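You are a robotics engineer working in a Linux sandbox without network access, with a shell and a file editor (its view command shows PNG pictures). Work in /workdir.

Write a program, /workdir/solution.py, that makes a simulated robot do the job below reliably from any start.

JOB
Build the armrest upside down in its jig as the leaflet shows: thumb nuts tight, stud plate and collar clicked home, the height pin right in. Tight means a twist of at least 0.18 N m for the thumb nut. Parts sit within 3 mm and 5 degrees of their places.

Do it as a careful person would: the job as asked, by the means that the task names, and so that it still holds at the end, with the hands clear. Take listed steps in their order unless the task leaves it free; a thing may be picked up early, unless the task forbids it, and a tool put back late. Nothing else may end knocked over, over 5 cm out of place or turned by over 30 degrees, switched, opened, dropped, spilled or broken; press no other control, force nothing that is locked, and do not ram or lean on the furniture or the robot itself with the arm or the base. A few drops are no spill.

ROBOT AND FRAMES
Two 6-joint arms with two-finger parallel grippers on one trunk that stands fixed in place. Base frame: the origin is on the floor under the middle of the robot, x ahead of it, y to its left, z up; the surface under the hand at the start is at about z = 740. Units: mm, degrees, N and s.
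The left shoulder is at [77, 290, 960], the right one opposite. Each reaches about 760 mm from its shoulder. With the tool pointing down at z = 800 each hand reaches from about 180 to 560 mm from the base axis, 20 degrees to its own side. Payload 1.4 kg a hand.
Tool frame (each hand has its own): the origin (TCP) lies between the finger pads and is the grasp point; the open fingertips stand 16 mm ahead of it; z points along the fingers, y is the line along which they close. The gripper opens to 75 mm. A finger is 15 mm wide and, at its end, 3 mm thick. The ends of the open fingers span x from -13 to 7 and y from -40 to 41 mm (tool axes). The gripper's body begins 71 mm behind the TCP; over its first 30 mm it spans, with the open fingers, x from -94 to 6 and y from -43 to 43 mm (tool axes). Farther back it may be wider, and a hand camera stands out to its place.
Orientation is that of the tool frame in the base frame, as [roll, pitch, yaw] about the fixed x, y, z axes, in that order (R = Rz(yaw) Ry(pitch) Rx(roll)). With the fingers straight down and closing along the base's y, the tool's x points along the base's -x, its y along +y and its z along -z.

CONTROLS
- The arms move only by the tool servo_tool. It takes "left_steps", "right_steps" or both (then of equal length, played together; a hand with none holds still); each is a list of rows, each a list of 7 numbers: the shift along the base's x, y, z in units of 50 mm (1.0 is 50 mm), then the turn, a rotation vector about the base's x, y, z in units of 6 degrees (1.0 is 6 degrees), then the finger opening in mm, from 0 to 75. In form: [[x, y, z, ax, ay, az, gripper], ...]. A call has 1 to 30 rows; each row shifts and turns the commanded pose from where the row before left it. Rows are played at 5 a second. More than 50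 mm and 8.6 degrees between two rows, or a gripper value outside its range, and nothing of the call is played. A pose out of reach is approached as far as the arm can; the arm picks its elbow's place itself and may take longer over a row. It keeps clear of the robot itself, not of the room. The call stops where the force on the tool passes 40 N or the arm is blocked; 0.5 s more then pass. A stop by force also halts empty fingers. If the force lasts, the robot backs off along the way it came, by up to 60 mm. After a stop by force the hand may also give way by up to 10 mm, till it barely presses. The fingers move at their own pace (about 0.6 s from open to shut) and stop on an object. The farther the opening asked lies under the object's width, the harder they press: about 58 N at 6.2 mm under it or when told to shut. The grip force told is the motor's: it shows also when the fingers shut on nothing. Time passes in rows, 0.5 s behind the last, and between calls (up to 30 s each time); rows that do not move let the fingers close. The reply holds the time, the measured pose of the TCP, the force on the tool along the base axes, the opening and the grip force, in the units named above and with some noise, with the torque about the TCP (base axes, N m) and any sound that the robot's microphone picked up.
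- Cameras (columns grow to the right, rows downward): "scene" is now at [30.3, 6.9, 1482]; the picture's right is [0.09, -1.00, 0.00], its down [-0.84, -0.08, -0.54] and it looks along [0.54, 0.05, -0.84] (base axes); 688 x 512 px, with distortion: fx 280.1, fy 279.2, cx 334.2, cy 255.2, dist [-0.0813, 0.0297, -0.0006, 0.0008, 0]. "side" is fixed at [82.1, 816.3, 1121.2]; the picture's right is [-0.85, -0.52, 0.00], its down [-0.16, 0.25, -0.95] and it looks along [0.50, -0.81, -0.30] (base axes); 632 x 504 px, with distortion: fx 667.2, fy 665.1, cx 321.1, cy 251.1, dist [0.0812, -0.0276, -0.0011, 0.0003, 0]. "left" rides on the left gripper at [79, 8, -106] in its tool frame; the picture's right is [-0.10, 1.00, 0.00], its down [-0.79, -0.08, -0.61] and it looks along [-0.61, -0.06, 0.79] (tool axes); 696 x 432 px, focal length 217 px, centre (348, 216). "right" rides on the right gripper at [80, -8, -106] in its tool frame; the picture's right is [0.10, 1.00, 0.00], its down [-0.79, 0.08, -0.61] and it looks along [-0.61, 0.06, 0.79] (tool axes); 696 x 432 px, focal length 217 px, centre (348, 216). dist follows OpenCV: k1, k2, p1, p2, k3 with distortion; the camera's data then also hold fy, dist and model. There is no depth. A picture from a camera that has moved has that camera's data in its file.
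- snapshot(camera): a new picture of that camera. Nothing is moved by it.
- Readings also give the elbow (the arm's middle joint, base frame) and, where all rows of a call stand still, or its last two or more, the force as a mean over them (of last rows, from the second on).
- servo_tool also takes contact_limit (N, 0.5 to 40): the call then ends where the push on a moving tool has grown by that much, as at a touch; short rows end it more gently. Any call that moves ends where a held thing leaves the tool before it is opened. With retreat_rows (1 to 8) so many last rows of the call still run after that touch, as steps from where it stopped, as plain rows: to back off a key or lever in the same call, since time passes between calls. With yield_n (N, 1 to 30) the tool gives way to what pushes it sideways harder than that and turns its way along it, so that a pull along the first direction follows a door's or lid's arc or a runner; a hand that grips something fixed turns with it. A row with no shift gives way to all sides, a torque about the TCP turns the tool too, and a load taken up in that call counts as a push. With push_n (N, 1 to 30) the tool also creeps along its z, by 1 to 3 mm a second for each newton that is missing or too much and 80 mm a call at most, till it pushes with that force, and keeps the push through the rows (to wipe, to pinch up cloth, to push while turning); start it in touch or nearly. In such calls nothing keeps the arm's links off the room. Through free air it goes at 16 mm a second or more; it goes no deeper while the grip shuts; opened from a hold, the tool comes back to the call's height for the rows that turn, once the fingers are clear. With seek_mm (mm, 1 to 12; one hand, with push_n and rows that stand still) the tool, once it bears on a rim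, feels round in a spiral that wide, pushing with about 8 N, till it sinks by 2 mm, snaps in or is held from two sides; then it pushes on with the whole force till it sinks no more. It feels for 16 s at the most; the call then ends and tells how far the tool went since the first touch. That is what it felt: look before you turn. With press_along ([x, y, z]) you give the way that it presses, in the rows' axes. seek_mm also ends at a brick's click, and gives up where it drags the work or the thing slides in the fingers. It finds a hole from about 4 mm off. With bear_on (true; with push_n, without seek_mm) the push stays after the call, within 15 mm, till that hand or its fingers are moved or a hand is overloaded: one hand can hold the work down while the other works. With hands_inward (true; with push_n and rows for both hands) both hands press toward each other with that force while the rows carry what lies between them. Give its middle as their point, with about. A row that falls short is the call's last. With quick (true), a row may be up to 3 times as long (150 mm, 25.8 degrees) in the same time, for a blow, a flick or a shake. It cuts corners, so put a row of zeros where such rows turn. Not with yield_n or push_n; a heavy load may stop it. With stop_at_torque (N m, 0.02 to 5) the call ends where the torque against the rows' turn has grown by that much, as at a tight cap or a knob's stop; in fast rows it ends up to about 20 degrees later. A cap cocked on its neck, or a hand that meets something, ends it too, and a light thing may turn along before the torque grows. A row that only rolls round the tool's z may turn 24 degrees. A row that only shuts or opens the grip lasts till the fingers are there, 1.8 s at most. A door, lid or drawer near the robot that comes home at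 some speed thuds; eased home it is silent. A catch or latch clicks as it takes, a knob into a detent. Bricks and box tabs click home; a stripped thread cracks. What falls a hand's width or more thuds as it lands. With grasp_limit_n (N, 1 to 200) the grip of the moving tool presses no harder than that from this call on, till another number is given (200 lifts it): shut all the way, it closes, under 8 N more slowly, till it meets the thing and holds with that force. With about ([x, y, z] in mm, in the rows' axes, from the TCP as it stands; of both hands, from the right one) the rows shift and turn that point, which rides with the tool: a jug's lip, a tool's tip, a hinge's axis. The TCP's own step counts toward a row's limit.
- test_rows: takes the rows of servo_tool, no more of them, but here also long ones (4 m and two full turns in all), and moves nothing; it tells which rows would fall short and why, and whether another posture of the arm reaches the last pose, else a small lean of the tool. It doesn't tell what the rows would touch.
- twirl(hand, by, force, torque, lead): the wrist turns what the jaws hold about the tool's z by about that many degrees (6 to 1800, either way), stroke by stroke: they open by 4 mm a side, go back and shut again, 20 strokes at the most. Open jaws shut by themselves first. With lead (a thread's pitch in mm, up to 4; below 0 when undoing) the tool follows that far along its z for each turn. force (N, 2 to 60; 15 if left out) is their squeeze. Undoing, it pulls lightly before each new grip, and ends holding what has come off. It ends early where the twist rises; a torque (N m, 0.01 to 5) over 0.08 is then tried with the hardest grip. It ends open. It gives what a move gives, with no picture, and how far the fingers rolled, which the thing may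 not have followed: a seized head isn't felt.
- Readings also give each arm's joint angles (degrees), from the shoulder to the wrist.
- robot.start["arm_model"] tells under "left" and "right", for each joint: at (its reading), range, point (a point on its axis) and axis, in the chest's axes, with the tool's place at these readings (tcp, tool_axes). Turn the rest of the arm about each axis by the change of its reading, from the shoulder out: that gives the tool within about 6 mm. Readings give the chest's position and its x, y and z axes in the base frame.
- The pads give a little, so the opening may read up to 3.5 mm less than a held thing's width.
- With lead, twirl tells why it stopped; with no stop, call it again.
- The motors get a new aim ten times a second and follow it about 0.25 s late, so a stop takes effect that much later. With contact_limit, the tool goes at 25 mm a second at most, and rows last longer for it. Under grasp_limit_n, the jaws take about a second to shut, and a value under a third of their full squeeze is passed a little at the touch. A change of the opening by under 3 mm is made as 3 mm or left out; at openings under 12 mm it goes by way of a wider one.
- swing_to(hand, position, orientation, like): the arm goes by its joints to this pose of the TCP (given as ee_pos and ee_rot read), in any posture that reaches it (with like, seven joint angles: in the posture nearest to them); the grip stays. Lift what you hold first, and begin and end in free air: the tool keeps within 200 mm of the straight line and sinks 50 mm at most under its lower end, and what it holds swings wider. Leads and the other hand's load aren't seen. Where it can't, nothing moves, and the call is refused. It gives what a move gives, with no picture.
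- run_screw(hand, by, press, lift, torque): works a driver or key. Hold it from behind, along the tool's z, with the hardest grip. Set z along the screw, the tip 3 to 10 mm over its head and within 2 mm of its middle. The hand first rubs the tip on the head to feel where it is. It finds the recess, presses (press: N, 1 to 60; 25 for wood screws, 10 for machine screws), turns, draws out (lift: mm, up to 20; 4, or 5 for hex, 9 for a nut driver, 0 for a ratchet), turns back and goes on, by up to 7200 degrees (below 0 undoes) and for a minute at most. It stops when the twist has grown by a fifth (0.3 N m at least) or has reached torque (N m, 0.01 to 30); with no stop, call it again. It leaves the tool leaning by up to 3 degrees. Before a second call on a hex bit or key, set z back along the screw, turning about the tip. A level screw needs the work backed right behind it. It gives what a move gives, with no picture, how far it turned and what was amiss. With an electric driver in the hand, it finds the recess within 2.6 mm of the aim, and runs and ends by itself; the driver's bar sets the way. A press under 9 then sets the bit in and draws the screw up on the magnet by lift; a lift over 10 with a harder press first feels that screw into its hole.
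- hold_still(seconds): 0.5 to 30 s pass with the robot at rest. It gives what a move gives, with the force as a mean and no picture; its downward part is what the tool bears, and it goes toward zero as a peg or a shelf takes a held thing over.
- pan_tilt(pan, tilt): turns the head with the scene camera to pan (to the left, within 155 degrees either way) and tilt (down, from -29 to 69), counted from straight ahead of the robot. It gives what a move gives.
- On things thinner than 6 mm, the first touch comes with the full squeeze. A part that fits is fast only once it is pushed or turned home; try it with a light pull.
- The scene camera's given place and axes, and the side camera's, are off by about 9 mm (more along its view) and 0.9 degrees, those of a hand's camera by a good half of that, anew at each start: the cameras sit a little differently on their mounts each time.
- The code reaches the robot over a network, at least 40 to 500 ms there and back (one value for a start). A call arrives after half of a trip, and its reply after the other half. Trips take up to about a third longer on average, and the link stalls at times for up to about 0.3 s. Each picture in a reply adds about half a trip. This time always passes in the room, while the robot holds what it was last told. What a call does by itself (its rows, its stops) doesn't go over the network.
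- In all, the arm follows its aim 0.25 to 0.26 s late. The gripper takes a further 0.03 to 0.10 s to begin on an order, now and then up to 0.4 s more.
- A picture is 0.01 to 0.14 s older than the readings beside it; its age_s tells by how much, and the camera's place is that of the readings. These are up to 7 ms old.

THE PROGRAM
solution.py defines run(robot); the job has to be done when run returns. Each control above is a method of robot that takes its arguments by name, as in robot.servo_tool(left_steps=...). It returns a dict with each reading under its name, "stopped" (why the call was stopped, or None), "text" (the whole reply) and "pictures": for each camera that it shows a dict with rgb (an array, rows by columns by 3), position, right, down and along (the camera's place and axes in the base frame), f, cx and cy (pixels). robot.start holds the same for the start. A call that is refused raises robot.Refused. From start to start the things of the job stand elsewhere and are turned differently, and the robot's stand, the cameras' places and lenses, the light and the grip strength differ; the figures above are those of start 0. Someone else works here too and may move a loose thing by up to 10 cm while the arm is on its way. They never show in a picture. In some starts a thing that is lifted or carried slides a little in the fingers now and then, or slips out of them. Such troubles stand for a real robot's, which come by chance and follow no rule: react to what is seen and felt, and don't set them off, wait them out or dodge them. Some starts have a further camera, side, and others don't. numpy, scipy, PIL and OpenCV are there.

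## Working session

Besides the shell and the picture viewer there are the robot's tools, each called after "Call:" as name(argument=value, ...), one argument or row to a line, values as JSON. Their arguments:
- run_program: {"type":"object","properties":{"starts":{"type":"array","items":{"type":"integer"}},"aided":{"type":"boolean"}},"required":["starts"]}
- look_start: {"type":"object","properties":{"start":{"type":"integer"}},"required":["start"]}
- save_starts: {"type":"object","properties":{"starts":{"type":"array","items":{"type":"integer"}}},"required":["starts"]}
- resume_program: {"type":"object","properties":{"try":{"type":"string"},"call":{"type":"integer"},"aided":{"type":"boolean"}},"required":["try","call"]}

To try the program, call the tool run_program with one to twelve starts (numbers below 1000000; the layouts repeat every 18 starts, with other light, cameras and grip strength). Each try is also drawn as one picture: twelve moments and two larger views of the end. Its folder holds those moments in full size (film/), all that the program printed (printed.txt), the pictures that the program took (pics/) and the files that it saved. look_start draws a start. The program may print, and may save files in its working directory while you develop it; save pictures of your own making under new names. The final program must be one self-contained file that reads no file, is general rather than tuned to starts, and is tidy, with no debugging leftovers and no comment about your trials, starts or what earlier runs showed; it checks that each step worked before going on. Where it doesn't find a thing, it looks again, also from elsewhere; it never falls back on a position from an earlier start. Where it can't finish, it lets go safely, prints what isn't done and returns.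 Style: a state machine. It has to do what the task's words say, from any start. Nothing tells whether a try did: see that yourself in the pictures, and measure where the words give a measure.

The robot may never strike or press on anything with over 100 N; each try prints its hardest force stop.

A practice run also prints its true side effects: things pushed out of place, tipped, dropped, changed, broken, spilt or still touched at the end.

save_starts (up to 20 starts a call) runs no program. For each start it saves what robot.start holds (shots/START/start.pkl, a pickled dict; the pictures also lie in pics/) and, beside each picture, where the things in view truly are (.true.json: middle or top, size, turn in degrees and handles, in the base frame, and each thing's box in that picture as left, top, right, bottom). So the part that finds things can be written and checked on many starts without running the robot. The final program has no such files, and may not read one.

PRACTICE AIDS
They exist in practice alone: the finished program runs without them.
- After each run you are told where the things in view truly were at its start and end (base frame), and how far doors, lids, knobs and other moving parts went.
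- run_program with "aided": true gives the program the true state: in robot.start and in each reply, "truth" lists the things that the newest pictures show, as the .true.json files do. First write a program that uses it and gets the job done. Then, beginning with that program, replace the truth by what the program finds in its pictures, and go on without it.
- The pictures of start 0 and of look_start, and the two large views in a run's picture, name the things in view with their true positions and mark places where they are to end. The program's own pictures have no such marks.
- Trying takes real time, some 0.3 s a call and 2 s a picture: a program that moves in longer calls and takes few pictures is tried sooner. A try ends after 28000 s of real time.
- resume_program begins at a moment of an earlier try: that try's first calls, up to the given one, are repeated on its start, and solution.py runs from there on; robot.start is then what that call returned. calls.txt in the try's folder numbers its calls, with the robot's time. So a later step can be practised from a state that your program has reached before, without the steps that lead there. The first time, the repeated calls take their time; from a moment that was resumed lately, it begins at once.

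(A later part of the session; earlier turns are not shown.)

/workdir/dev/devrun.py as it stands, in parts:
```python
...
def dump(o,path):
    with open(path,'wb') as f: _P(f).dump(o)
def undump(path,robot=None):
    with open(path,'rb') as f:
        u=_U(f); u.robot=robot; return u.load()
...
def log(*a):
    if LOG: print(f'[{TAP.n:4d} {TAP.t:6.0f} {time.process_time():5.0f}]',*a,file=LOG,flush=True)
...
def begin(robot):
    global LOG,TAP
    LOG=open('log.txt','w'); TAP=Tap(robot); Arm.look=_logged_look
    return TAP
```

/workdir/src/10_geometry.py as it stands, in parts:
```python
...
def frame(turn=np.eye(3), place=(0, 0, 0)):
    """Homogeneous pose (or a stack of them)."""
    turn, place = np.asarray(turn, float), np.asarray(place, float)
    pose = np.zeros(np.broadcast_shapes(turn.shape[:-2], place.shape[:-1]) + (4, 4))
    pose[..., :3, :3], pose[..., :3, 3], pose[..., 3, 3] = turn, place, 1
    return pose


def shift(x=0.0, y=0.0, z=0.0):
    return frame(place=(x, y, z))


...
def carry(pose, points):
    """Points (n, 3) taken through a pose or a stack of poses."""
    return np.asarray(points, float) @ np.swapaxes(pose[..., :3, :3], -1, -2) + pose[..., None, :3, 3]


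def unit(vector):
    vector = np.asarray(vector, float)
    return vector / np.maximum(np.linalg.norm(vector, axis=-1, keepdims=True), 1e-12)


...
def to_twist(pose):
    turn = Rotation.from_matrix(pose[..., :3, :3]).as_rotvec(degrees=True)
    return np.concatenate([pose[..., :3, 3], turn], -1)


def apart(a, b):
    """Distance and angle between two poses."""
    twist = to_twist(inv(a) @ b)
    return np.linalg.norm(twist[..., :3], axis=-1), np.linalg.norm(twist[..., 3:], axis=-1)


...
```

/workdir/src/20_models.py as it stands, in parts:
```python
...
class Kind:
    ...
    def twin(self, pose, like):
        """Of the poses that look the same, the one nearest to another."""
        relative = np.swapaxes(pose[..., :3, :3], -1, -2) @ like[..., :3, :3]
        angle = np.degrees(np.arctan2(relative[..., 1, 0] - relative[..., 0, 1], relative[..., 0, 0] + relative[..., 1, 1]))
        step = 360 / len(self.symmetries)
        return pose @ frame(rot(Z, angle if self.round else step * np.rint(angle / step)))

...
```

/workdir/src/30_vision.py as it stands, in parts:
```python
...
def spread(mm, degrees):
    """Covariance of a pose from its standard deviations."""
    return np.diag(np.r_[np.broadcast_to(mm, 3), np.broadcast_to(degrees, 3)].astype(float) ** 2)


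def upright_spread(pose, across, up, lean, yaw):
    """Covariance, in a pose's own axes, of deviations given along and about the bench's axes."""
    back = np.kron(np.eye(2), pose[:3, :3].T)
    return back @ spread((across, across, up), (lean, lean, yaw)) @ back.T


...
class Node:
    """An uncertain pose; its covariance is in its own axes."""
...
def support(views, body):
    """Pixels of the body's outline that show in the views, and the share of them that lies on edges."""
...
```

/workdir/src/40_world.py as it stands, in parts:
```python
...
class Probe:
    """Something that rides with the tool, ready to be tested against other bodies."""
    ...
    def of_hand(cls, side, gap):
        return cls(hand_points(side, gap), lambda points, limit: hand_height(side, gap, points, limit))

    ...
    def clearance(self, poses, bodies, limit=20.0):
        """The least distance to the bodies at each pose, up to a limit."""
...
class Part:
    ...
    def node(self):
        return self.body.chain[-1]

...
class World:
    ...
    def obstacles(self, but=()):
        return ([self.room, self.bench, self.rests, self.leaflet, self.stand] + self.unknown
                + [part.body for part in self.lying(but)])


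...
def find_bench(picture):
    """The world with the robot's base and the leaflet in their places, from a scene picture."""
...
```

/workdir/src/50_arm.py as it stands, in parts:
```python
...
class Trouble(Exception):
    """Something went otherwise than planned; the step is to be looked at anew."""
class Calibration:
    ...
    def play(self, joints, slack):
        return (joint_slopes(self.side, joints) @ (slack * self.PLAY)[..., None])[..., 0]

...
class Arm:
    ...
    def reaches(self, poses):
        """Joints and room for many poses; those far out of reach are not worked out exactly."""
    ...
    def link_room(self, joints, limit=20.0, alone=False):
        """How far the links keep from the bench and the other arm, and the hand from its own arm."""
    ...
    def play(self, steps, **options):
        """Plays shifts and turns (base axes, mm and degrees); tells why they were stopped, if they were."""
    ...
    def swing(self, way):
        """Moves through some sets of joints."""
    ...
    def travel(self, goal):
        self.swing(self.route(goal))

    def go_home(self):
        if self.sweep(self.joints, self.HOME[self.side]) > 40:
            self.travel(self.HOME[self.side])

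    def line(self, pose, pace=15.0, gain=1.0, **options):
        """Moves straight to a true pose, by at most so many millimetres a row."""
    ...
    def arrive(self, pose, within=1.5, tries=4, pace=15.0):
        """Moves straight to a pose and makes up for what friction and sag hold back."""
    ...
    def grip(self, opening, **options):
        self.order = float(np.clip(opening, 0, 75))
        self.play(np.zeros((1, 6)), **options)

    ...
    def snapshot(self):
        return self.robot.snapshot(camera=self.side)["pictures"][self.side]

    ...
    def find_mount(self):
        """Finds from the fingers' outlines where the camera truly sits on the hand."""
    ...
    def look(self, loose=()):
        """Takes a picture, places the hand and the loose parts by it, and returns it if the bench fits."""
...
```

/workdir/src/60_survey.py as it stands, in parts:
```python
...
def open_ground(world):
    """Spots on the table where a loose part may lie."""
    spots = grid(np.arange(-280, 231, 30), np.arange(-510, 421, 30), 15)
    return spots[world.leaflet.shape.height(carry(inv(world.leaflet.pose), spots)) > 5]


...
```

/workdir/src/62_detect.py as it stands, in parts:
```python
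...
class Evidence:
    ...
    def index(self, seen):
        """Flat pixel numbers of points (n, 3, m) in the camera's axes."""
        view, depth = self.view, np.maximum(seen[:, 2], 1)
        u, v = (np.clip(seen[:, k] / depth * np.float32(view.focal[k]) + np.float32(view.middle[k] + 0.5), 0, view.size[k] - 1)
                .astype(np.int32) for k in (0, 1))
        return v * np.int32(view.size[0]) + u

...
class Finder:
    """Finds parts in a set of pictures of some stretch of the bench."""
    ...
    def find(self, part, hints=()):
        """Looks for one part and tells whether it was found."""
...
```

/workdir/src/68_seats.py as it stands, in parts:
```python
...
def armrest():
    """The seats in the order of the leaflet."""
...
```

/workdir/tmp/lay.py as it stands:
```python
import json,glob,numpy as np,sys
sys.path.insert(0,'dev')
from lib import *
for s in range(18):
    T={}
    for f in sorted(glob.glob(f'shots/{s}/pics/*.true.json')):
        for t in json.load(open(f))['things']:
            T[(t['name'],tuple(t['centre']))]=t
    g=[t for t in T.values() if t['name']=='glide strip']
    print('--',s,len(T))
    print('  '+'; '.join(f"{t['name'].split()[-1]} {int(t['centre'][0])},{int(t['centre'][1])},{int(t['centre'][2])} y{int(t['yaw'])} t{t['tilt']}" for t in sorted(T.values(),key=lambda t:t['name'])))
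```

```bash
cd /workdir; cat src/70_plan.py; cat dev/devrun.py dev/lib.py dev/sets.py solution.py tmp/t11.py tmp/t7.py
```

```text
# ---------------------------------------------------------------- ways to take a part and to put it

PAD_POINTS = np.array([point for point in grid(np.arange(-21, 6, 2.0), 0, np.arange(-6, 14, 1.5))
                       if FINGERS[1].height(point[None] + 1.5 * Y)[0] < 0])


def skin(shape, tools, reach):
    """How far to either side the shape extends in front of each point of the finger pads."""
    origins, way = carry(tools, PAD_POINTS).astype(np.float32), tools[:, None, :3, 1].astype(np.float32)
    sides = np.full((2,) + origins.shape[:2], -np.inf)
    for solid in shape.solids:
        planes = solid.planes.astype(np.float32)
        slope = way @ planes[:, :3].T
        cut = -(origins @ planes[:, :3].T + planes[:, 3]) / np.where(np.abs(slope) < 1e-6, 1e-6, slope)
        enter = np.maximum(np.where(slope <= -1e-6, cut, -np.inf).max(2), -reach)
        leave = np.minimum(np.where(slope > -1e-6, cut, np.inf).min(2), reach)
        sides = np.where(enter < leave, np.maximum(sides, [leave, -enter]), sides)
    return sides


class Grasps:
    """Poses of the tool, in a part's own frame, in which the fingers pinch it well."""

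    known = {}

    def __init__(self, kind, askew):
        found, dice = [], np.random.default_rng(0)
        for axis, width, anchors in kind.pinches[:1 if askew and kind is not PLATE else None]:
            turns = np.concatenate([turn_onto(Y, sign * axis) @ rot(Y, np.arange(0, 360, 10)) for sign in (1, -1)])
            tools = frame(turns, anchors[:, None]).reshape(-1, 4, 4)
            skews = np.zeros(len(tools))
            if askew:
                tools = tools[dice.integers(len(tools), size=7000)]
                twists = dice.uniform(-1, 1, (len(tools), 6)) * [4, 0, 4, 22, 0, 22]
                tools, skews = tools @ from_twist(twists), np.linalg.norm(twists[:, 3:], axis=1)
                tools, skews = tools[skews < 23], skews[skews < 23]
            for first in range(0, len(tools), 500):
                found.append(self.rated(kind, width, tools[first:first + 500] @ shift(z=5 - TIP), skews[first:first + 500]))
        self.poses, self.widths, self.costs, self.skews = map(np.concatenate, zip(*found))

    @staticmethod
    def rated(kind, width, tools, skews):
        """Centres the tools; their costs grow as the pads meet less of the part or its weight twists them more."""
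        sides = skin(kind.shape, tools, width / 2 + 6)
        half = np.maximum(sides.max(2), 0)
        touch = sides > half[..., None] - 1.4
        count = np.maximum(touch.sum(2), 1)
        middles = touch @ PAD_POINTS / count[..., None]
        lever = np.sum(touch * np.linalg.norm(PAD_POINTS - middles[:, :, None], axis=3), 2) / count
        depth = TIP - np.where(touch, PAD_POINTS[:, 2], TIP).min(2).max(0)
        tools = tools @ frame(place=np.outer(half[0] - half[1], Y) / 2)
        arm = np.linalg.norm(carry(inv(tools), [kind.balance])[:, 0] - middles.mean(0), axis=1)
        costs = (12 / count.min(0) + 4 / np.maximum(depth - 2.5, 0.1) + (skews / 10) ** 2
                 + 0.08 * kind.weight * arm / np.maximum(lever.mean(0), 0.1))
        widths = np.where(skews > 0, 2 * np.ceil(half.sum(0) / 2), width)
        good = (count.min(0) >= 4) & (costs < 11) & (np.linalg.norm(middles[0] - middles[1], axis=1) < 0.5 * width)
        for gap in np.unique(widths[good]):
            some = np.flatnonzero(good & (widths == gap))
            good[some] = Probe.of_hand("left", gap + 4).clearance(tools[some], [Body(kind.shape, [])], 3) > 1
        return tools[good], widths[good], costs[good], skews[good]

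    @classmethod
    def of(cls, kind, askew=False):
        if (kind, askew) not in cls.known:
            cls.known[kind, askew] = cls(kind, askew)
        return cls.known[kind, askew]

    def only(self, some):
        part = copy.copy(self)
        part.poses, part.widths, part.costs, part.skews = self.poses[some], self.widths[some], self.costs[some], self.skews[some]
        return part

    def varied(self, costs, most):
        """Numbers of the cheapest grasp from each of several directions."""
        order = np.argsort(costs)[:np.isfinite(costs).sum()]
        return order[thinned(self.poses[order, :3, 1:3].reshape(-1, 6), 0.22)[:most]] if len(order) else order


def strain(arm, tools, exact=True):
    """A cost for tool poses that grows near the limits of the arm; infinite beyond them."""
    joints, room = arm.reaches(tools) if exact else solve_joints(arm.side, inv(arm.world.base) @ tools)
    room = room if exact else room - 5
    cost = 5 / np.maximum(room, 1) + (angle_between(tools[..., :3, 2], -Z) / 65) ** 2 + (joints[..., 4] / 75) ** 2
    return np.where((room > 3.5) & (joints[..., 2] < 155), cost, np.inf), joints


def cramped(room):
    return np.where(room > 0.8, 3 / np.maximum(room, 0.8) - 3 / 8, np.inf)


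def holding(arm, poses, grasps, bodies):
    """The cost of holding a part at each of some poses by each of some grasps."""
    tools = poses[:, None] @ grasps.poses
    costs = np.full(tools.shape[:2], np.inf)
    pose, grasp = np.nonzero(tools[..., 2, 2] < 0.2)
    cost, joints = strain(arm, tools[pose, grasp])
    for width in np.unique(grasps.widths[grasp[np.isfinite(cost)]]):
        some = np.flatnonzero(np.isfinite(cost) & (grasps.widths[grasp] == width))
        room = Probe.of_hand(arm.side, min(width + 7, 75)).clearance(tools[pose[some], grasp[some]], bodies, 8)
        costs[pose[some], grasp[some]] = cost[some] + cramped(np.minimum(room, arm.link_room(joints[some], 8, alone=True)))
    return costs


ASIDE = Body(Shape([box((-60, 60), (-135, 135), (0, 60)), box((20, 60), (-385, -315), (0, 60))], step=100), [])


class Places:
    """Free places on the bench where a part can be laid down in order to take it anew."""

    def __init__(self, world, part, keep_off=()):
        kind, self.part = part.kind, part
        spots = grid(np.arange(-250, 131, 15), np.arange(-420, 381, 15), 0)
        spots[:, 2] = [ground_under(spot) for spot in spots]
        reach = kind.shape.radius + 8
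        around = spots[:, None] + np.c_[np.vstack([circle(reach, sides=16), circle(reach / 2, sides=8)]), np.zeros(24)]
        level = np.all((BENCH.height(around * [1, 1, 0] + 4 * Z, 1) < 0) == (spots[:, 2:] > 0), 1)
        room = np.min([body.shape.height(carry(inv(body.pose), spots + height * Z), reach + 70)
                       for body in [world.leaflet, world.rests, ASIDE] + [other.body for other in world.lying([part])] + list(keep_off)
                       for height in (4, 30)], 0) - reach
        chosen = []
        for k in np.argsort(-room + 0.05 * np.abs(spots[:, 0] + 150)):
            if level[k] and room[k] > 8 and len(chosen) < 7 and all(np.linalg.norm(spots[k] - spot) > 90 for spot in chosen):
                chosen.append(spots[k])
        downs = np.vstack([kind.rests, kind.rests * np.array([-1, -1, 1])][:1 + (len(kind.symmetries) > 1)])
        self.rests = frame(np.array([turn_onto(down, -Z) for down in downs[thinned(downs, 0.01)]]))
        self.rests[:, :3, 3] = -(self.rests[:, :3, :3] @ kind.shape.centre)
        self.rests[:, 2, 3] = -lowest(kind.shape, self.rests[:, :3, :3])
        self.stands = frame(rot(Z, np.arange(0, 360, 20)), np.reshape(chosen, (-1, 1, 3))).reshape(-1, 4, 4)
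        self.leaning = [self.leans(rest) for rest in self.rests]

    def leans(self, rest):
        """Poses on an edge from which the part tips back onto this rest, and their costs."""
        kind = self.part.kind
        poses, costs = [rest], [0.0]
        for axis in (X, -X, Y, -Y):
            angles = np.arange(0, 71, 5.0)
            leaned = frame(rot(axis, angles)) @ rest
            leaned[:, 2, 3] = -lowest(kind.shape, leaned[:, :3, :3])
            rise = carry(leaned, [kind.balance])[:, 0, 2] - carry(rest, [kind.balance])[0, 2]
            for k in range(2, len(angles) - 3):
                if np.diff(rise[:k + 4]).min() > 0 and rise[k] < 13:
                    poses.append(leaned[k])
                    costs.append(0.5 + angles[k] / 20 + rise[k] / 6)
        return np.array(poses), np.array(costs)

    def costs(self, arm, grasps, lean):
        """For each rest, stand and grasp the cost of holding the part there, and its pose on each rest."""
        costs = np.full((len(self.rests), len(self.stands), len(grasps.poses)), np.inf)
        chosen = np.zeros((len(self.rests), len(grasps.poses), 4, 4))
        for k, (poses, extra) in enumerate(self.leaning):
            tools = poses[:None if lean else 1, None] @ grasps.poses
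            rooms = np.zeros(tools.shape[:2])
            for width in np.unique(grasps.widths):
                some, outline = grasps.widths == width, hand_corners(arm.side, min(width + 7, 75))
                rooms[:, some] = (tools[:, some, 2, :3] @ outline.T).min(2) + tools[:, some, 2, 3]
            cost = cramped(np.minimum(rooms, 8)) + extra[:len(tools), None] + (angle_between(tools[..., :3, 2], -Z) / 50) ** 2
            best, cost = cost.argmin(0), cost.min(0)
            chosen[k], some = poses[best], np.flatnonzero(np.isfinite(cost))
            costs[k][:, some] = cost[some] + strain(arm, self.stands[:, None] @ tools[best[some], some], exact=False)[0]
        return costs, chosen


class Plan:
    """The cheapest way to bring one part to its seat, or only out of the way, by as many grasps as it takes."""

    EXTRA_LEG = 4.0

    def __init__(self, world, arms, part, seat=None, keep_off=()):
        self.world, self.arms, self.part, self.seat, self.keep_off = world, arms, part, seat, keep_off
        self.places = self.values = None

    def seating(self, arm, grasps):
        """For each way of letting go at the seat and each grasp the cost, and the part's poses for these ways."""
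        if not self.seat:
            return np.full((1, len(grasps.poses)), np.inf), None
        poses, extra = self.seat.releases()
        return holding(arm, poses, grasps, self.world.obstacles([self.part])) + extra[:, None], poses

    def weigh_places(self):
        """Works out what it would still cost to finish from each place."""
        self.places = Places(self.world, self.part, self.keep_off)
        self.values = np.zeros((len(self.places.rests), len(self.places.stands)))
        if not self.seat or not self.values.size:
            return
        every, tables = Grasps.of(self.part.kind), []
        for arm in self.arms:
            seating = self.seating(arm, every)[0].min(0)
            some = np.union1d(every.varied(seating + every.costs, 70), every.varied(every.costs, 110)[::1 + len(every.poses) // 900])
            grasps = every.only(some)
            tables.append((self.places.costs(arm, grasps, False)[0] + grasps.costs, self.places.costs(arm, grasps, True)[0], seating[some]))
        self.values += np.inf
        for _ in range(2):
            self.values = np.min([(lift + np.minimum(seating, self.EXTRA_LEG + 2 + (drop + self.values[..., None]).min((0, 1)))).min(2)
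                                  for lift, drop, seating in tables], 0)

    def laying(self, arm, grasps):
        """For each grasp the cost of going on by way of the table."""
        if self.places is None:
            self.weigh_places()
        costs, poses = self.places.costs(arm, grasps, True)
        return self.EXTRA_LEG + costs + self.values[..., None], poses

    def picks(self):
        """Ways to take the part where it lies, the best first: cost, arm, grasp and the tool's pose."""
        kind, found = self.part.kind, []
        twins = self.part.pose @ kind.symmetries[:None if kind.round else 1]
        for askew in (False, True):
            if askew and (kind not in (PAD, PLATE, STRIP) or min([np.inf] + [offer[0] for offer in found]) < 6):
                break
            every, offers = Grasps.of(kind, askew), []
            for arm in self.arms:
                lifting = holding(arm, twins, every, self.world.obstacles([self.part])) + every.costs
                some = np.flatnonzero(np.isfinite(lifting.min(0)))
                grasps, lifting = every.only(some), lifting[:, some]
                offers.append((arm, grasps, lifting, self.seating(arm, grasps)[0].min(0) if len(some) else np.zeros(0)))
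            direct = min((lifting.min(0) + onward).min(initial=np.inf) for _, _, lifting, onward in offers)
            for arm, grasps, lifting, onward in offers:
                some = grasps.varied(lifting.min(0), 100)
                if len(some) and direct > lifting.min() + self.EXTRA_LEG + 4:
                    onward[some] = np.minimum(onward[some], self.laying(arm, grasps.only(some))[0].min((0, 1), initial=np.inf))
                total = lifting + onward
                for k in grasps.varied(total.min(0), 12):
                    twin = total[:, k].argmin()
                    found.append((total[twin, k], arm, grasps.only([k]), twins[twin] @ grasps.poses[k]))
        return sorted(found, key=lambda offer: offer[0])
"""Development wrapper: runs the sources with logging hooks."""
import glob,sys,pickle,time,io,traceback,os
for _f in sorted(glob.glob('/workdir/src/*.py')):
    exec(compile(open(_f).read(),_f,'exec'))
np.set_printoptions(precision=2,suppress=True,linewidth=200)
_G=globals()
def _named():
    d={}
    for k,v in list(_G.items()):
        if isinstance(v,Kind): d['K:'+k]=v; d['S:'+k]=v.shape
        elif isinstance(v,Shape): d['G:'+k]=v
    for s in (1,-1): d[f'F:{s}']=FINGERS[s]
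    for s in SIDES: d['B:'+s]=BODY_ROOM[s]
    return d
class _P(pickle.Pickler):
    def __init__(s,f): super().__init__(f); s.ids={id(v):k for k,v in _named().items()}
    def persistent_id(s,o):
        if isinstance(o,Tap): return 'robot'
        return s.ids.get(id(o))
class _U(pickle.Unpickler):
    robot=None
    def find_class(s,m,n):
        if n in _G and m in ('devrun','lib','__main__','builtins') and isinstance(_G[n],type): return _G[n]
        return super().find_class(m,n)
    def persistent_load(s,k): return s.robot if k=='robot' else _named()[k]
def dump(o,path):
    with open(path,'wb') as f: _P(f).dump(o)
def undump(path,robot=None):
    with open(path,'rb') as f:
        u=_U(f); u.robot=robot; return u.load()
View.__getstate__=lambda s:{k:v for k,v in s.__dict__.items() if k in('chain','bodies','focal','middle','rgb','size','quality','n')}
def _setstate(s,d):
    s.__dict__.update(d); s.smooth=cv2.GaussianBlur(s.rgb.astype(np.float32),(0,0),0.6)
View.__setstate__=_setstate
LOG=None; T0=time.time(); TAP=None
def log(*a):
    if LOG: print(f'[{TAP.n:4d} {TAP.t:6.0f} {time.process_time():5.0f}]',*a,file=LOG,flush=True)
class Tap:
    def __init__(s,robot):
        s.r=robot; s.n=0; s.t=robot.start['time']; s.start=robot.start; s.Refused=robot.Refused; s.pics=0
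    def __getattr__(s,k):
        f=getattr(s.r,k)
        def g(**kw):
            r=f(**kw); s.n+=1; s.t=r.get('time',s.t); s.last=r
            if k=='snapshot': s.pics+=1
            else:
                h='left' if 'left_steps' in kw else 'right' if 'right_steps' in kw else kw.get('hand')
                if h:
                    rows=np.array(kw.get(h+'_steps',[[0]*7]))
                    ex={a:b for a,b in kw.items() if not a.endswith('_steps')}
                    txt=[l for l in r['text'].split('\n') if l and not any(l.startswith(p) for p in('time:','left_','right_','chest','head'))]
                    log('   ',k[:5],h[0],len(rows),rows[:,:6].sum(0)*[50,50,50,6,6,6],'g',rows[-1,6],ex or '','->',np.array(r[h+'_ee_pos']),'F',np.array(r[h+'_contact_force']),'T',np.array(r[h+'_torque']),'gap',r[h+'_finger_gap'],r[h+'_grip_force'],' | '.join(txt))
            return r
        return g
_look=Arm.look
def _logged_look(s,*a,**k):
    before=s.pose; v=_look(s,*a,**k)
    if v is None:
        log('LOOK',s.side,'FAILED'); return v
    v.n=TAP.n; tool=v.chain[0]
    log('look',s.side,'q%.2f'%v.quality,'miss',to_twist(inv(before)@tool.pose),'sd',np.sqrt(np.diag(tool.cov)))
    os.makedirs('views',exist_ok=True); dump(v,f'views/{TAP.n:04d}.pkl')
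    return v
def begin(robot):
    global LOG,TAP
    LOG=open('log.txt','w'); TAP=Tap(robot); Arm.look=_logged_look
    return TAP
import sys
sys.path.insert(0,'/workdir/dev')
from devrun import *
from ds import load,sheet
def overlay(view,box=None,s=2,gamma=.8,bodies=None,raw=False):
    if box is None: box=(0,0,*view.size)
    box=[int(b) for b in box]
    pad=200; im=cv2.copyMakeBorder(view.rgb,pad,pad,pad,pad,cv2.BORDER_CONSTANT)
    im=im[max(box[1]+pad,0):box[3]+pad,max(box[0]+pad,0):box[2]+pad]
    if im.size==0: return np.zeros((8,8,3),np.uint8)
    im=(255*(im/255.)**gamma).astype(np.uint8)
    im=cv2.resize(im,None,fx=s,fy=s,interpolation=cv2.INTER_CUBIC)
    if raw: return im
    for b in (view.bodies if bodies is None else bodies):
        m=Match(view,b,3,spacing=max(1.5,5/s))
        if not len(m.index): continue
        miss,vote=m.nearest(np.zeros(len(m.index)),.8)
        for p,v in zip(m.pixels,vote):
            c=(0,255,0) if v>.4 else (255,0,255)
            q=((p-box[:2]+.5)*s-.5)
            cv2.circle(im,(int(round(q[0])),int(round(q[1]))),1 if s>=3 else 0,c,-1)
    return im
def around(view,p,r):
    c=view.project([p])[0]; return (c[0]-r,c[1]-r,c[0]+r,c[1]+r)
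import glob,json,numpy as np
def survey_path(s): return (glob.glob(f'/workdir/runs/008_start{s}/survey.pkl')+glob.glob(f'/workdir/runs/009_start{s}/survey.pkl')+glob.glob(f'/workdir/runs/010_start{s}/survey.pkl'))[0]
def truth(s):
    """true things of a layout in the bench frame"""
    T={}
    for f in sorted(glob.glob(f'/workdir/shots/{s%18}/pics/*.true.json')):
        for t in json.load(open(f))['things']: T[(t['name'],tuple(t['centre']))]=t
    g=[t for t in T.values() if t['name']=='glide strip'][0]
    yaw=-45 if s%18==17 else 0; c,sn=np.cos(np.radians(yaw)),np.sin(np.radians(yaw)); R=np.array([[c,-sn,0],[sn,c,0],[0,0,1]])
    o=np.array(g['centre'])-R@[100,275,20]
    return [dict(name=t['name'],centre=R.T@(np.array(t['centre'])-o),yaw=t['yaw']-yaw,tilt=t['tilt']) for t in T.values()]
def survey_set(s):
    import lib
    d=lib.undump(survey_path(s)); w=d['world']; w2=lib.find_bench(d['scene'])
    w.leaflet.chain[0].pose=w2.leaflet.pose; w.leaflet.trust=0; w.leaflet.blur=3
    return d
import sys; sys.path.insert(0,'/workdir/dev')
from devrun import *
def run(robot):
    robot=begin(robot)
    arms=[Arm(robot,s) for s in SIDES]
    arms[0].other,arms[1].other=arms[1],arms[0]
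    for a in arms: a.swing([a.HOME[a.side]])
    pic=robot.snapshot(camera='scene')['pictures']['scene']
    world=find_bench(pic)
    for a in arms:
        a.world=world; log('mount',a.find_mount(),to_twist(inv(a.given_mount)@a.mount.pose))
    views=survey(arms,open_ground(world))
    print(len(views),'views',robot.n,'calls',robot.pics,'pics',round(time.process_time()),'cpu')
    dump(dict(arms=arms,world=world,views=views,scene=pic),'survey.pkl')
import sys,time; sys.path.insert(0,'dev')
from lib import *
for s in map(int,sys.argv[1:]):
    d=undump(f'tmp/found{s}.pkl'); w=d['world']; out=[]; t=time.time()
    for p,seat in zip(w.parts,armrest()):
        pl=Plan(w,d['arms'],p,seat); f=pl.picks()
        if not f: out.append(p.kind.name.split()[-1]+' NONE')
        else:
            c,a,g,T=f[0]; direct=np.isfinite(pl.seating(a,g)[0].min())
            out.append('%s %s%.0f%s%s'%(p.kind.name.split()[-1],a.side[0],c,'' if direct else ' RG',' sk%.0f'%g.skews[0] if g.skews[0] else ''))
        p.put(seat.nominal,spread(1,1)); p.seated=True
    print(s,'; '.join(out),'%.0fs'%(time.time()-t),flush=True)
import sys,time; sys.path.insert(0,'dev')
from lib import *
from sets import *
for s in map(int,sys.argv[1:]):
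    d=survey_set(s); w=d['world']; views=d['views']; boot=undump(f'tmp/boot{s}.pkl')
    t=time.time(); f=Finder(views,open_ground(w),np.random.default_rng(0)); out=['%d init %.1f'%(s,time.time()-t)]
    for kind in [COLUMN,PAD,PLATE,STRIP,NUT,NUT,PIN,LINER,LINER,COLLAR,BRACKET,SPACER,SPACER]:
        t=time.time(); p=Part(kind); ok=f.find(p)
        e=min(kind.differences(p.pose,kind.face_up(b[None])[0]) for k,b in boot if k is kind) if ok else -1
        out.append('%s %.0f %s%.1f (%.0fs)'%(kind.name.split()[-1],p.merit,'' if 0<=e<3 else '!!!',e,time.time()-t))
    print('; '.join(out),flush=True)
```

View /workdir/start0/pics/000_side.png

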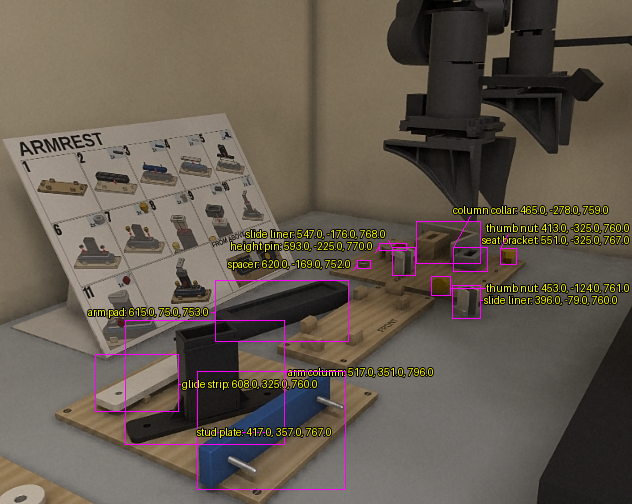

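```bash
cd /workdir; timeout 60 python tmp/lay.py | cut -c1-420; cat tmp/o1.txt tmp/o2.txt; ls runs; ls runs/010_start9; ls runs/010_start9/film | head -20
```

```text
-- 0 13
  column 517,351,796 y-119 t0; pad 615,75,753 y73 t0; collar 465,-278,759 y-89 t0; strip 608,325,760 y-91 t0; pin 593,-225,770 y-90 t90; bracket 551,-325,767 y-8 t90; liner 396,-79,760 y-33 t180; liner 547,-176,768 y-26 t0; spacer 582,-268,752 y-125 t0; spacer 620,-169,752 y-123 t0; plate 417,357,767 y-94 t90; nut 453,-124,761 y-2 t90; nut 413,-325,760 y-90 t0
-- 1 13
  column 533,331,796 y-91 t0; pad 629,59,753 y93 t0; collar 491,-288,759 y70 t0; strip 608,325,760 y-91 t0; pin 593,-225,770 y-90 t90; bracket 609,-336,767 y115 t90; liner 517,-199,768 y23 t0; liner 616,-153,768 y-43 t0; spacer 471,-146,752 y-44 t0; spacer 518,-133,752 y-50 t0; plate 417,316,767 y-76 t90; nut 413,-265,760 y-90 t0; nut 413,-325,760 y-90 t0
-- 2 13
  column 502,278,796 y-93 t0; pad 303,-114,753 y49 t0; collar 471,-283,759 y-114 t0; strip 608,275,760 y-91 t0; pin 593,-275,770 y-90 t90; bracket 567,-57,753 y-101 t62; liner 497,-209,768 y142 t0; liner 609,-206,768 y77 t0; spacer 531,-288,752 y-164 t0; spacer 548,-222,752 y81 t0; plate 439,272,772 y-93 t0; nut 413,-315,760 y-90 t0; nut 413,-375,760 y-90 t0
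-- 3 13
  column 521,357,796 y-64 t0; pad 677,9,753 y-88 t0; collar 502,-269,759 y-92 t0; strip 608,325,760 y-91 t0; pin 593,-225,770 y-90 t90; bracket 608,-360,751 y-7 t55; liner 504,-153,768 y-110 t0; liner 580,-165,768 y-43 t0; spacer 440,-158,752 y-173 t0; spacer 487,-202,752 y-1 t0; plate 428,325,772 y-90 t0; nut 413,-265,760 y-90 t0; nut 441,-315,760 y-58 t0
-- 4 13
  column 531,223,796 y-95 t0; pad 298,-51,753 y-80 t0; collar 504,-377,759 y-95 t0; strip 608,225,760 y-91 t0; pin 593,-325,770 y-90 t90; bracket 577,-438,751 y134 t61; liner 576,-260,768 y30 t0; liner 496,-290,768 y-119 t0; spacer 628,-260,752 y-39 t0; spacer 528,-237,752 y166 t0; plate 422,226,767 y116 t90; nut 413,-365,760 y-90 t0; nut 413,-425,760 y-90 t0
-- 5 16
  column 532,324,796 y-97 t0; pad 634,40,753 y-97 t0; collar 487,-233,759 y-105 t0; strip 608,325,760 y-91 t0; lever 413,645,771 y180 t90; pin 593,-225,770 y-90 t90; paddle 473,624,768 y90 t91; bracket 613,-131,760 y75 t77; liner 520,-198,760 y-30 t81; liner 592,-323,768 y76 t0; spacer 477,-157,752 y168 t0; spacer 544,-236,752 y-93 t0; guide 543,550,756 y-90 t0; plate 436,330,772 y-91 t0; nut 413,-265,760 y-90 t0; nu
-- 6 13
  column 591,303,796 y-84 t0; pad 364,-2,753 y-137 t0; collar 551,-289,759 y-94 t0; strip 658,275,760 y-91 t0; pin 643,-275,770 y-90 t90; bracket 666,-177,764 y-67 t90; liner 559,-216,768 y77 t0; liner 481,-189,768 y-141 t0; spacer 483,-255,752 y41 t0; spacer 618,-220,752 y93 t0; plate 465,229,767 y81 t90; nut 463,-315,760 y-90 t0; nut 463,-375,760 y-90 t0
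-- 7 13
  column 522,225,796 y-92 t0; pad 335,-56,753 y71 t0; collar 488,-376,759 y-66 t0; strip 608,225,760 y-91 t0; pin 593,-325,770 y-90 t90; bracket 684,-482,767 y57 t97; liner 414,-281,768 y-132 t0; liner 585,-373,768 y-86 t0; spacer 664,-282,749 y-108 t33; spacer 572,-245,752 y-29 t0; plate 459,214,767 y86 t90; nut 478,-267,760 y48 t0; nut 422,-392,760 y82 t0
-- 8 16
  column 573,249,796 y-109 t0; pad 702,-22,753 y-105 t0; collar 529,-353,759 y-97 t0; strip 658,275,760 y-91 t0; lever 463,595,771 y180 t90; pin 643,-275,770 y-90 t90; paddle 523,574,768 y90 t91; bracket 455,-103,764 y127 t94; liner 525,-219,768 y81 t0; liner 521,-270,768 y117 t0; spacer 575,-271,752 y132 t0; spacer 475,-219,752 y-146 t0; guide 593,500,756 y-90 t0; plate 485,329,767 y87 t90; nut 463,-315,760 y-90 t0;
-- 9 13
  column 534,327,796 y94 t0; pad 619,51,753 y81 t0; collar 501,-303,759 y-85 t0; strip 608,325,760 y-91 t0; pin 593,-225,770 y-90 t90; bracket 627,-351,751 y-151 t61; liner 467,-225,768 y-166 t0; liner 548,-138,768 y-159 t0; spacer 518,-216,752 y-177 t0; spacer 496,-163,752 y153 t0; plate 462,324,772 y-98 t0; nut 423,-256,759 y-171 t64; nut 413,-325,760 y-90 t0
-- 10 13
  column 515,226,796 y-84 t0; pad 611,-77,753 y-88 t0; collar 485,-405,759 y-95 t0; strip 608,225,760 y-91 t0; pin 585,-326,770 y-89 t92; bracket 668,-329,767 y168 t90; liner 509,-279,768 y42 t0; liner 439,-317,768 y16 t0; spacer 446,-267,752 y154 t0; spacer 595,-406,752 y125 t0; plate 443,224,772 y-89 t0; nut 413,-365,760 y-90 t0; nut 346,-460,753 y-134 t90
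-- 11 13
  column 511,267,796 y-91 t0; pad 317,5,753 y-30 t0; collar 475,-318,759 y157 t0; strip 608,275,760 y-91 t0; pin 593,-275,770 y-90 t90; bracket 523,-384,762 y33 t46; liner 588,-228,768 y-9 t0; liner 595,-329,768 y146 t0; spacer 460,-201,752 y-103 t0; spacer 528,-266,752 y164 t0; plate 442,275,772 y-94 t0; nut 413,-315,760 y-90 t0; nut 477,-260,760 y79 t0
-- 12 13
  column 524,329,796 y-100 t0; pad 287,6,753 y36 t0; collar 506,-313,759 y95 t0; strip 608,325,760 y-91 t0; pin 593,-225,770 y-90 t90; bracket 639,-302,764 y-172 t90; liner 551,-160,768 y-8 t0; liner 430,-222,768 y-8 t0; spacer 627,-181,752 y-68 t0; spacer 494,-162,752 y-26 t0; plate 447,320,772 y-89 t0; nut 494,-213,760 y91 t0; nut 413,-325,760 y-90 t0
-- 13 16
  column 513,273,796 y96 t0; pad 612,-7,753 y-85 t0; collar 494,-335,759 y-85 t0; strip 608,275,760 y-91 t0; lever 413,595,771 y180 t90; pin 593,-275,770 y-90 t90; paddle 473,574,768 y90 t91; bracket 655,-305,767 y-166 t97; liner 562,-207,768 y7 t0; liner 432,-218,768 y88 t0; spacer 535,-269,752 y-131 t0; spacer 487,-227,752 y1 t0; guide 543,500,756 y-90 t0; plate 428,273,772 y-90 t0; nut 413,-315,760 y-90 t0; nut 41
-- 14 13
  column 511,267,796 y98 t0; pad 349,-16,753 y-88 t0; collar 471,-309,759 y-93 t0; strip 608,275,760 y-91 t0; pin 593,-275,770 y-90 t90; bracket 561,-368,753 y-1 t53; liner 523,-201,768 y-41 t0; liner 595,-216,768 y-91 t0; spacer 627,-344,752 y-172 t0; spacer 474,-228,752 y82 t0; plate 429,279,772 y-89 t0; nut 425,-241,760 y-142 t0; nut 413,-375,760 y-90 t0
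-- 15 16
  column 592,276,796 y-92 t0; pad 373,33,753 y-132 t0; collar 545,-302,759 y-101 t0; strip 658,275,760 y-91 t0; lever 463,595,771 y180 t90; pin 643,-275,770 y-90 t90; cap 527,652,768 y-170 t86; bracket 453,-113,751 y17 t61; liner 542,-152,760 y-107 t0; liner 519,-229,768 y-47 t0; spacer 629,-210,752 y63 t0; spacer 460,-271,752 y-80 t0; guide 593,500,756 y-90 t0; plate 500,275,772 y-82 t0; nut 415,-348,752 y-109 t180;
-- 16 13
  column 534,274,796 y-85 t0; pad 314,-67,753 y-6 t0; collar 465,-342,759 y-95 t0; strip 608,275,760 y-91 t0; pin 593,-275,770 y-90 t90; bracket 639,-385,747 y124 t58; liner 513,-220,768 y86 t0; liner 466,-268,768 y169 t0; spacer 445,-209,752 y114 t0; spacer 583,-226,752 y5 t0; plate 450,268,767 y-98 t90; nut 413,-315,760 y-90 t0; nut 413,-375,760 y-90 t0
-- 17 14
  column 672,-41,796 y45 t0; pad 337,-187,753 y63 t0; collar 239,-449,759 y-101 t0; strip 730,-129,760 y-136 t0; pin 332,-508,770 y-135 t90; leaflet 607,-491,873 y-133 t0; bracket 246,-602,751 y84 t61; liner 303,-389,768 y-56 t0; liner 395,-479,768 y29 t0; spacer 248,-329,752 y-137 t0; spacer 341,-424,752 y98 t0; plate 603,-2,772 y-135 t0; nut 205,-348,760 y169 t0; nut 133,-451,760 y-135 t0
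0 pad r7 sk12; plate l15 RG; strip l3 sk5; column l1; spacer NONE; spacer r8; nut r3; nut l3; liner r2; liner r12 RG; collar r2; bracket r5; pin r3 22s
1 pad l6 sk7; plate l15 RG sk3; strip l4; column l1; spacer l6; spacer r5; nut l2; nut r1; liner r3; liner r7 RG; collar r2; bracket r12 RG; pin r3 11s
2 pad r1; plate l4; strip l5 sk8; column l1; spacer r8; spacer r4; nut r2; nut r1; liner r3; liner r2; collar r1; bracket r6; pin r3 8s
3 pad NONE; plate l4; strip l8 sk11; column l1; spacer l6; spacer r5; nut l2; nut r1; liner r3; liner r2; collar r2; bracket NONE; pin r3 7s
4 pad r1; plate l15 RG; strip l5 sk4; column l1; spacer r5; spacer r6; nut r1; nut r1; liner r2; liner r2; collar r1; bracket r4; pin r3 9s
5 pad l18 RG sk19; plate l4; strip l4 sk7; column l1; spacer NONE; spacer r5; nut r3; nut r1; liner r3; liner r9 RG; collar r2; bracket r11 RG; pin r3 15s
6 pad r2; plate l16 RG sk3; strip NONE; column l2; spacer r7; spacer r7; nut r3; nut r1; liner r8 RG; liner r8 RG; collar r2; bracket r12 RG; pin r3 9s
7 pad r1; plate l15 RG; strip l5 sk8; column l1; spacer r8; spacer r5; nut r1; nut r1; liner r7 RG; liner r2; collar r1; bracket r14 RG; pin r3 10s
8 pad NONE; plate l16 RG; strip NONE; column l1; spacer r8; spacer r6; nut r3; nut r1; liner r3; liner r9 RG; collar r2; bracket r5; pin r3 8s
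9 pad l11 RG sk12; plate l4; strip l4 sk5; column l1; spacer r9; spacer r5; nut r3; nut r2; liner r4; liner r2; collar r2; bracket r7; pin r3 14s
10 pad r5 sk12; plate l6; strip l5 sk4; column l1; spacer NONE; spacer r5; nut r3; nut r1; liner r2; liner r2; collar r1; bracket r12 RG; pin r3 11s
11 pad r1; plate l4; strip l8 sk8; column l1; spacer l7; spacer r4; nut r2; nut r1; liner r2; liner r2; collar r2; bracket r7; pin r3 8s
12 pad l1; plate l4; strip l3; column l1; spacer l7; spacer r6; nut l2; nut r1; liner r3; liner r7 RG; collar r2; bracket r12 RG; pin r3 9s
13 pad l5 sk8; plate l4; strip l5 sk8; column l1; spacer r8; spacer r5; nut r2; nut r1; liner r3; liner r8 RG; collar r1; bracket r12 RG; pin r3 10s
14 pad r1; plate l4; strip l4 sk6; column l1; spacer r7; spacer r6; nut r2; nut r1; liner r2; liner r2; collar r1; bracket r3; pin r3 8s
15 pad r2; plate l5; strip NONE; column l1; spacer r8; spacer r6; nut r3; nut r13 RG; liner r5; liner r3; collar r2; bracket r3; pin r3 7s
16 pad l1; plate l16 RG sk4; strip l5 sk8; column l1; spacer r8; spacer r4; nut r2; nut r1; liner r3; liner r3; collar r1; bracket r10 RG; pin r3 12s
17 pad r1; plate r5; strip r9 sk14; column r2; spacer r5; spacer r4; nut r1; nut r1; liner r2; liner r7 RG; collar r1; bracket r4; pin r3 10s
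002_start17
004_start0
005_start0
006_start0
006_start15
006_start2
007_start0
007_start2
007_start4
008_start0
008_start17
009_start1
009_start2
009_start3
009_start4
009_start5
009_start6
009_start7
009_start8
010_start10
010_start11
010_start12
010_start13
010_start14
010_start15
010_start16
010_start9
calls.txt
film
film.png
log.txt
pics
printed.txt
solution.py
survey.pkl
views
00_0s.png
01_5s.png
02_18s.png
03_26s.png
04_31s.png
05_41s.png
06_58s.png
07_63s.png
08_72s.png
09_77s.png
10_93s.png
11_93s.png
```

```bash
cd /workdir; cat > src/75_skills.py <<'EOF'
# ---------------------------------------------------------------- what a hand does with a part

class Missing(Trouble):
    """The part is not where it was thought to be."""


def along(way, distance, pose):
    return frame(place=np.multiply.outer(distance, way)) @ pose


def shows_there(view, part):
    """Whether a picture bears out the part's pose: True, False, or None if too little of it would show."""
    shown, share = support([view], part.body)
    return None if shown < 40 else bool(share > 0.36)


def way_back(arm, tool, opening, reach=45.0):
    """The direction in which the open hand best leaves a pose, and how far it can go."""
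    hand, best = Probe.of_hand(arm.side, opening), []
    distances = np.arange(5, reach + 1, 5)
    for way in unit(np.array([Z - tool[:3, 2], -tool[:3, 2], Z, Z - tool[:3, 2] + tool[:3, 0] * 0.7])):
        poses = along(way, distances, tool)
        joints, room = arm.reaches(poses)
        free = np.minimum(hand.clearance(poses, arm.world.obstacles(), 6), arm.link_room(joints, 6))
        count = np.argmin(np.r_[(room > 1.5) & (free > -0.5), False])
        best.append((min(count, 6) + free[:max(count, 1)].mean() / 2 + count / 20, way, 5.0 * count))
    return max(best, key=lambda offer: offer[0])[1:]


def widest(arm, tool, width, but):
    """The opening that leaves most room both to the part and to what stands around it."""
    openings = np.minimum(width + np.array([6, 8, 11, 14, 18]), 75)
    rooms = [min(Probe.of_hand(arm.side, opening).clearance(tool[None], arm.world.obstacles(but), 10)[0], (opening - width) / 2)
             + 0.01 * opening for opening in openings]
    return openings[np.argmax(rooms)]


def steer(arm, goal, loose, within, tries=3):
    """Looks and corrects until the tool is at a goal that depends on what is seen."""
    for attempt in range(tries):
        arm.arrive(goal(), within)
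        view = arm.look(loose)
        for part in loose[:1] if view else ():
            if shows_there(view, part) is False:
                raise Missing(f"the {part.kind.name} is not where it was")
        distance, angle = apart(arm.pose, goal())
        log('steer', to_twist(inv(goal()) @ arm.pose))
        if view and max(distance, 1.5 * angle) < within:
            break


def take(arm, part, grasp, tool):
    """Grips a part that lies free, lifts it and measures how it sits in the fingers."""
    width, kind, planned = grasp.widths[0], part.kind, part.pose
    opening = widest(arm, tool, width, [part])
    way, distance = way_back(arm, tool, opening)
    log('take', kind.name, arm.side, 'open', opening, 'way', way, distance, 'grasp', to_twist(grasp.poses[0]))
    arm.grip(opening)
    arm.travel(arm.aim(along(way, distance, tool))[1])

    def goal(height):
        return lambda: along(way, height, kind.twin(part.pose, planned) @ inv(planned) @ tool)

    part.node.cov = part.node.cov + upright_spread(planned, 2, 0.2, 0.3, 2)
    steer(arm, goal(distance), [part], 4.0, 1)
    if distance > 25:
        steer(arm, goal(18), [part], 1.5, 2)
    steer(arm, goal(4), [part], 1.2, 2)
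    arm.arrive(goal(0)(), 0.8, 2)
    log('at', to_twist(inv(goal(0)()) @ arm.pose))
    arm.grip(0)
    if not -6 < arm.gap - width < 3 and not (grasp.skews[0] and -14 < arm.gap - width < 3):
        raise Trouble(f"the fingers closed to {arm.gap:.0f} mm on the {kind.name}")
    hold = inv(arm.pose) @ part.pose
    arm.held, arm.hold = part, Node(hold, part.node.cov + upright_spread(hold, 1.0, 1.0, 1.0, 1.0) + spread(0.3, 1 + grasp.skews[0] / 2))
    arm.look([part])
    log('hold', to_twist(inv(hold) @ arm.hold.pose), np.sqrt(np.diag(arm.hold.cov)))
    arm.line(along(Z, 35, arm.pose), pace=8)
    arm.hold.cov = arm.hold.cov + spread(0.4, 1.5 + grasp.skews[0] / 2)
    arm.look([part])
    log('hold', to_twist(inv(hold) @ arm.hold.pose), np.sqrt(np.diag(arm.hold.cov)))


def let_go(arm, cov):
    """Opens the fingers and draws the hand back."""
    part, tool = arm.held, arm.pose
    part.put(tool @ arm.hold.pose, cov(tool @ arm.hold.pose))
    arm.held = arm.hold = None
    opening = widest(arm, tool, arm.gap + 2, [part])
    arm.grip(opening)
    way, distance = way_back(arm, tool, opening)
    arm.line(along(way, max(distance, 10), tool), pace=10)
EOF
cat > src/80_job.py <<'EOF'
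# ---------------------------------------------------------------- the job

SEARCH_ORDER = [COLUMN, PAD, PLATE, STRIP, NUT, PIN, LINER, COLLAR, BRACKET, SPACER]


class Job:
    """The state machine: each state is a method that returns the next one."""

    def __init__(self, robot):
        self.robot = robot
        self.arms = [Arm(robot, side) for side in SIDES]
        self.arms[0].other, self.arms[1].other = self.arms[::-1]
        self.dice = np.random.default_rng(2)
        self.seats = armrest()
        self.world = self.seat = self.part = self.arm = None

    def locate(self):
        for arm in self.arms:
            arm.swing([arm.HOME[arm.side]])
        self.world = find_bench(self.robot.snapshot(camera="scene")["pictures"]["scene"])
        for arm in self.arms:
            arm.world = self.world
            arm.find_mount()
        return self.survey

    def survey(self):
        spots = open_ground(self.world)
        finder = Finder(survey(self.arms, spots), spots, self.dice)
        for part in sorted(self.world.parts, key=lambda part: SEARCH_ORDER.index(part.kind)):
            finder.find(part)
        self.world.unknown = []
        return self.choose

    def choose(self):
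        return None
EOF
cat >> dev/devrun.py <<'EOF'
def checkpoint(job,state):
    os.makedirs('cp',exist_ok=True); name=state.__name__ if state else 'end'
    log('== STATE',name, job.seat.kind.name if getattr(job,'seat',None) else '')
    dump((job,name),f'cp/{TAP.n:04d}_{name}.pkl')
def restore(robot,path):
    """continue from a checkpoint; call numbering goes on"""
    job,name=undump(glob.glob(path)[0],robot); robot.n=int(os.path.basename(glob.glob(path)[0])[:4])
    return job,(getattr(job,name) if name!='end' else None)
EOF
sed -i 's/txt=\[l for l in r\[.text.\].split(.\\n.) if l and not any(l.startswith(p) for p in(.time:.,.left_.,.right_.,.chest.,.head.))\]/txt=[l for l in r["text"].split("\\n") if l and not any(l.startswith(p) for p in("time:","left_","right_","chest","head","left joints","right joints"))]/' dev/devrun.py; grep -n "txt=" dev/devrun.py
cat > solution.py <<'EOF'
import sys; sys.path.insert(0,'/workdir/dev')
from devrun import *
def run(robot):
    robot=begin(robot)
    job=Job(robot); state=job.locate
    while state:
        state=state(); checkpoint(job,state)
    for a in job.arms: a.go_home()
    checkpoint(job,job.choose)
EOF
```

```text
51:                    txt=[l for l in r["text"].split("\n") if l and not any(l.startswith(p) for p in("time:","left_","right_","chest","head","left joints","right joints"))]
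```

Call:
run_program(
  starts=[14],
  aided=true,
)

```text
start 14: the program ran to its end; ended at 134 s after 56 calls; force stops 0; side effects: none; picture: runs/011_start14/film.png
truly, at the start (base frame, mm): arm pad middle [349.0, -16.0, 753.0], turned -88.0 degrees; glide strip middle [608.0, 275.0, 760.0], turned -91.0 degrees; arm column middle [511.0, 267.0, 796.0], turned 98.0 degrees; spacer middle [627.0, -344.0, 752.0], turned -172.0 degrees; slide liner middle [523.0, -201.0, 768.0], turned -41.0 degrees; spacer middle [474.0, -228.0, 752.0], turned 82.0 degrees; slide liner middle [595.0, -216.0, 768.0], turned -91.0 degrees; seat bracket middle [561.0, -368.0, 753.0], turned -1.0 degrees; height pin middle [593.0, -275.0, 770.0], turned -90.0 degrees; stud plate middle [429.0, 279.0, 772.0], turned -89.0 degrees; thumb nut middle [425.0, -241.0, 760.0], turned -142.0 degrees; thumb nut middle [413.0, -375.0, 760.0], turned -90.0 degrees; column collar middle [471.0, -309.0, 759.0], turned -93.0 degrees
truly, at the end (base frame, mm): arm pad middle [349.0, -16.0, 753.0], turned -88.0 degrees; glide strip middle [608.0, 275.0, 760.0], turned -91.0 degrees; arm column middle [511.0, 267.0, 796.0], turned 98.0 degrees; spacer middle [627.0, -344.0, 752.0], turned -172.0 degrees; slide liner middle [523.0, -201.0, 768.0], turned -41.0 degrees; spacer middle [474.0, -228.0, 752.0], turned 82.0 degrees; slide liner middle [595.0, -216.0, 768.0], turned -91.0 degrees; seat bracket middle [561.0, -368.0, 753.0], turned -1.0 degrees; height pin middle [593.0, -275.0, 770.0], turned -90.0 degrees; stud plate middle [429.0, 279.0, 772.0], turned -89.0 degrees; thumb nut middle [425.0, -241.0, 760.0], turned -142.0 degrees; thumb nut middle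 [413.0, -375.0, 760.0], turned -90.0 degrees; column collar middle [471.0, -309.0, 759.0], turned -93.0 degrees; lever paddle middle [473.0, 574.0, 768.0], turned 90.0 degrees; spring guide middle [543.0, 500.0, 756.0], turned -90.0 degrees; tilt spring middle [543.0, 580.0, 768.0], turned -90.0 degrees
```

```bash
cd /workdir; ls runs/011_start14/cp; tail -3 runs/011_start14/calls.txt | cut -c1-200; cat > solution.py <<'EOF'
import sys; sys.path.insert(0,'/workdir/dev')
from devrun import *
def run(robot):
    robot=begin(robot)
    job,state=restore(robot,'/workdir/runs/011_start14/cp/0056_choose.pkl')
    for arm,p,gap,lean in ((job.arms[0],(-30,100,8),30,0),(job.arms[1],(-20,-100,8),0,20)):
        R=rot(Y,-lean)@DOWN
        arm.grip(gap)
        T=frame(R,p)@shift(z=-16)
        arm.travel(arm.aim(along(Z,30,T))[1])
        arm.look(); arm.arrive(along(Z,6,T)); arm.look()
        for k in range(14):
            arm.play([[0,0,-1.5,0,0,0],[0]*6,[0]*6])
            v=arm.look()
            tp=v.chain[0].pose if v else arm.pose
            log('tip z',carry(tp,[(6,0,13.6),(-5.5,0,13.6)])[:,2]-8,'read',arm.read[2,3],arm.reply.get(arm.side+'_mean force'))
        arm.line(along(Z,12,T)); arm.look(); arm.arrive(along(Z,8,T))
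        arm.play([[0,0,-3,0,0,0]]*6,contact_limit=5); log(arm.reply['text'])
        arm.play([[0]*6]*10,push_n=20); log(arm.reply['text'])
        arm.play([[0]*6]*3); log(arm.reply['text'])
        arm.line(along(Z,40,T)); arm.go_home()
EOF
```

```text
0015_survey.pkl
0054_choose.pkl
0054_end.pkl
0056_choose.pkl
54 99.4 s snapshot
55 129.5 s servo_tool
56 134.3 s servo_tool
```

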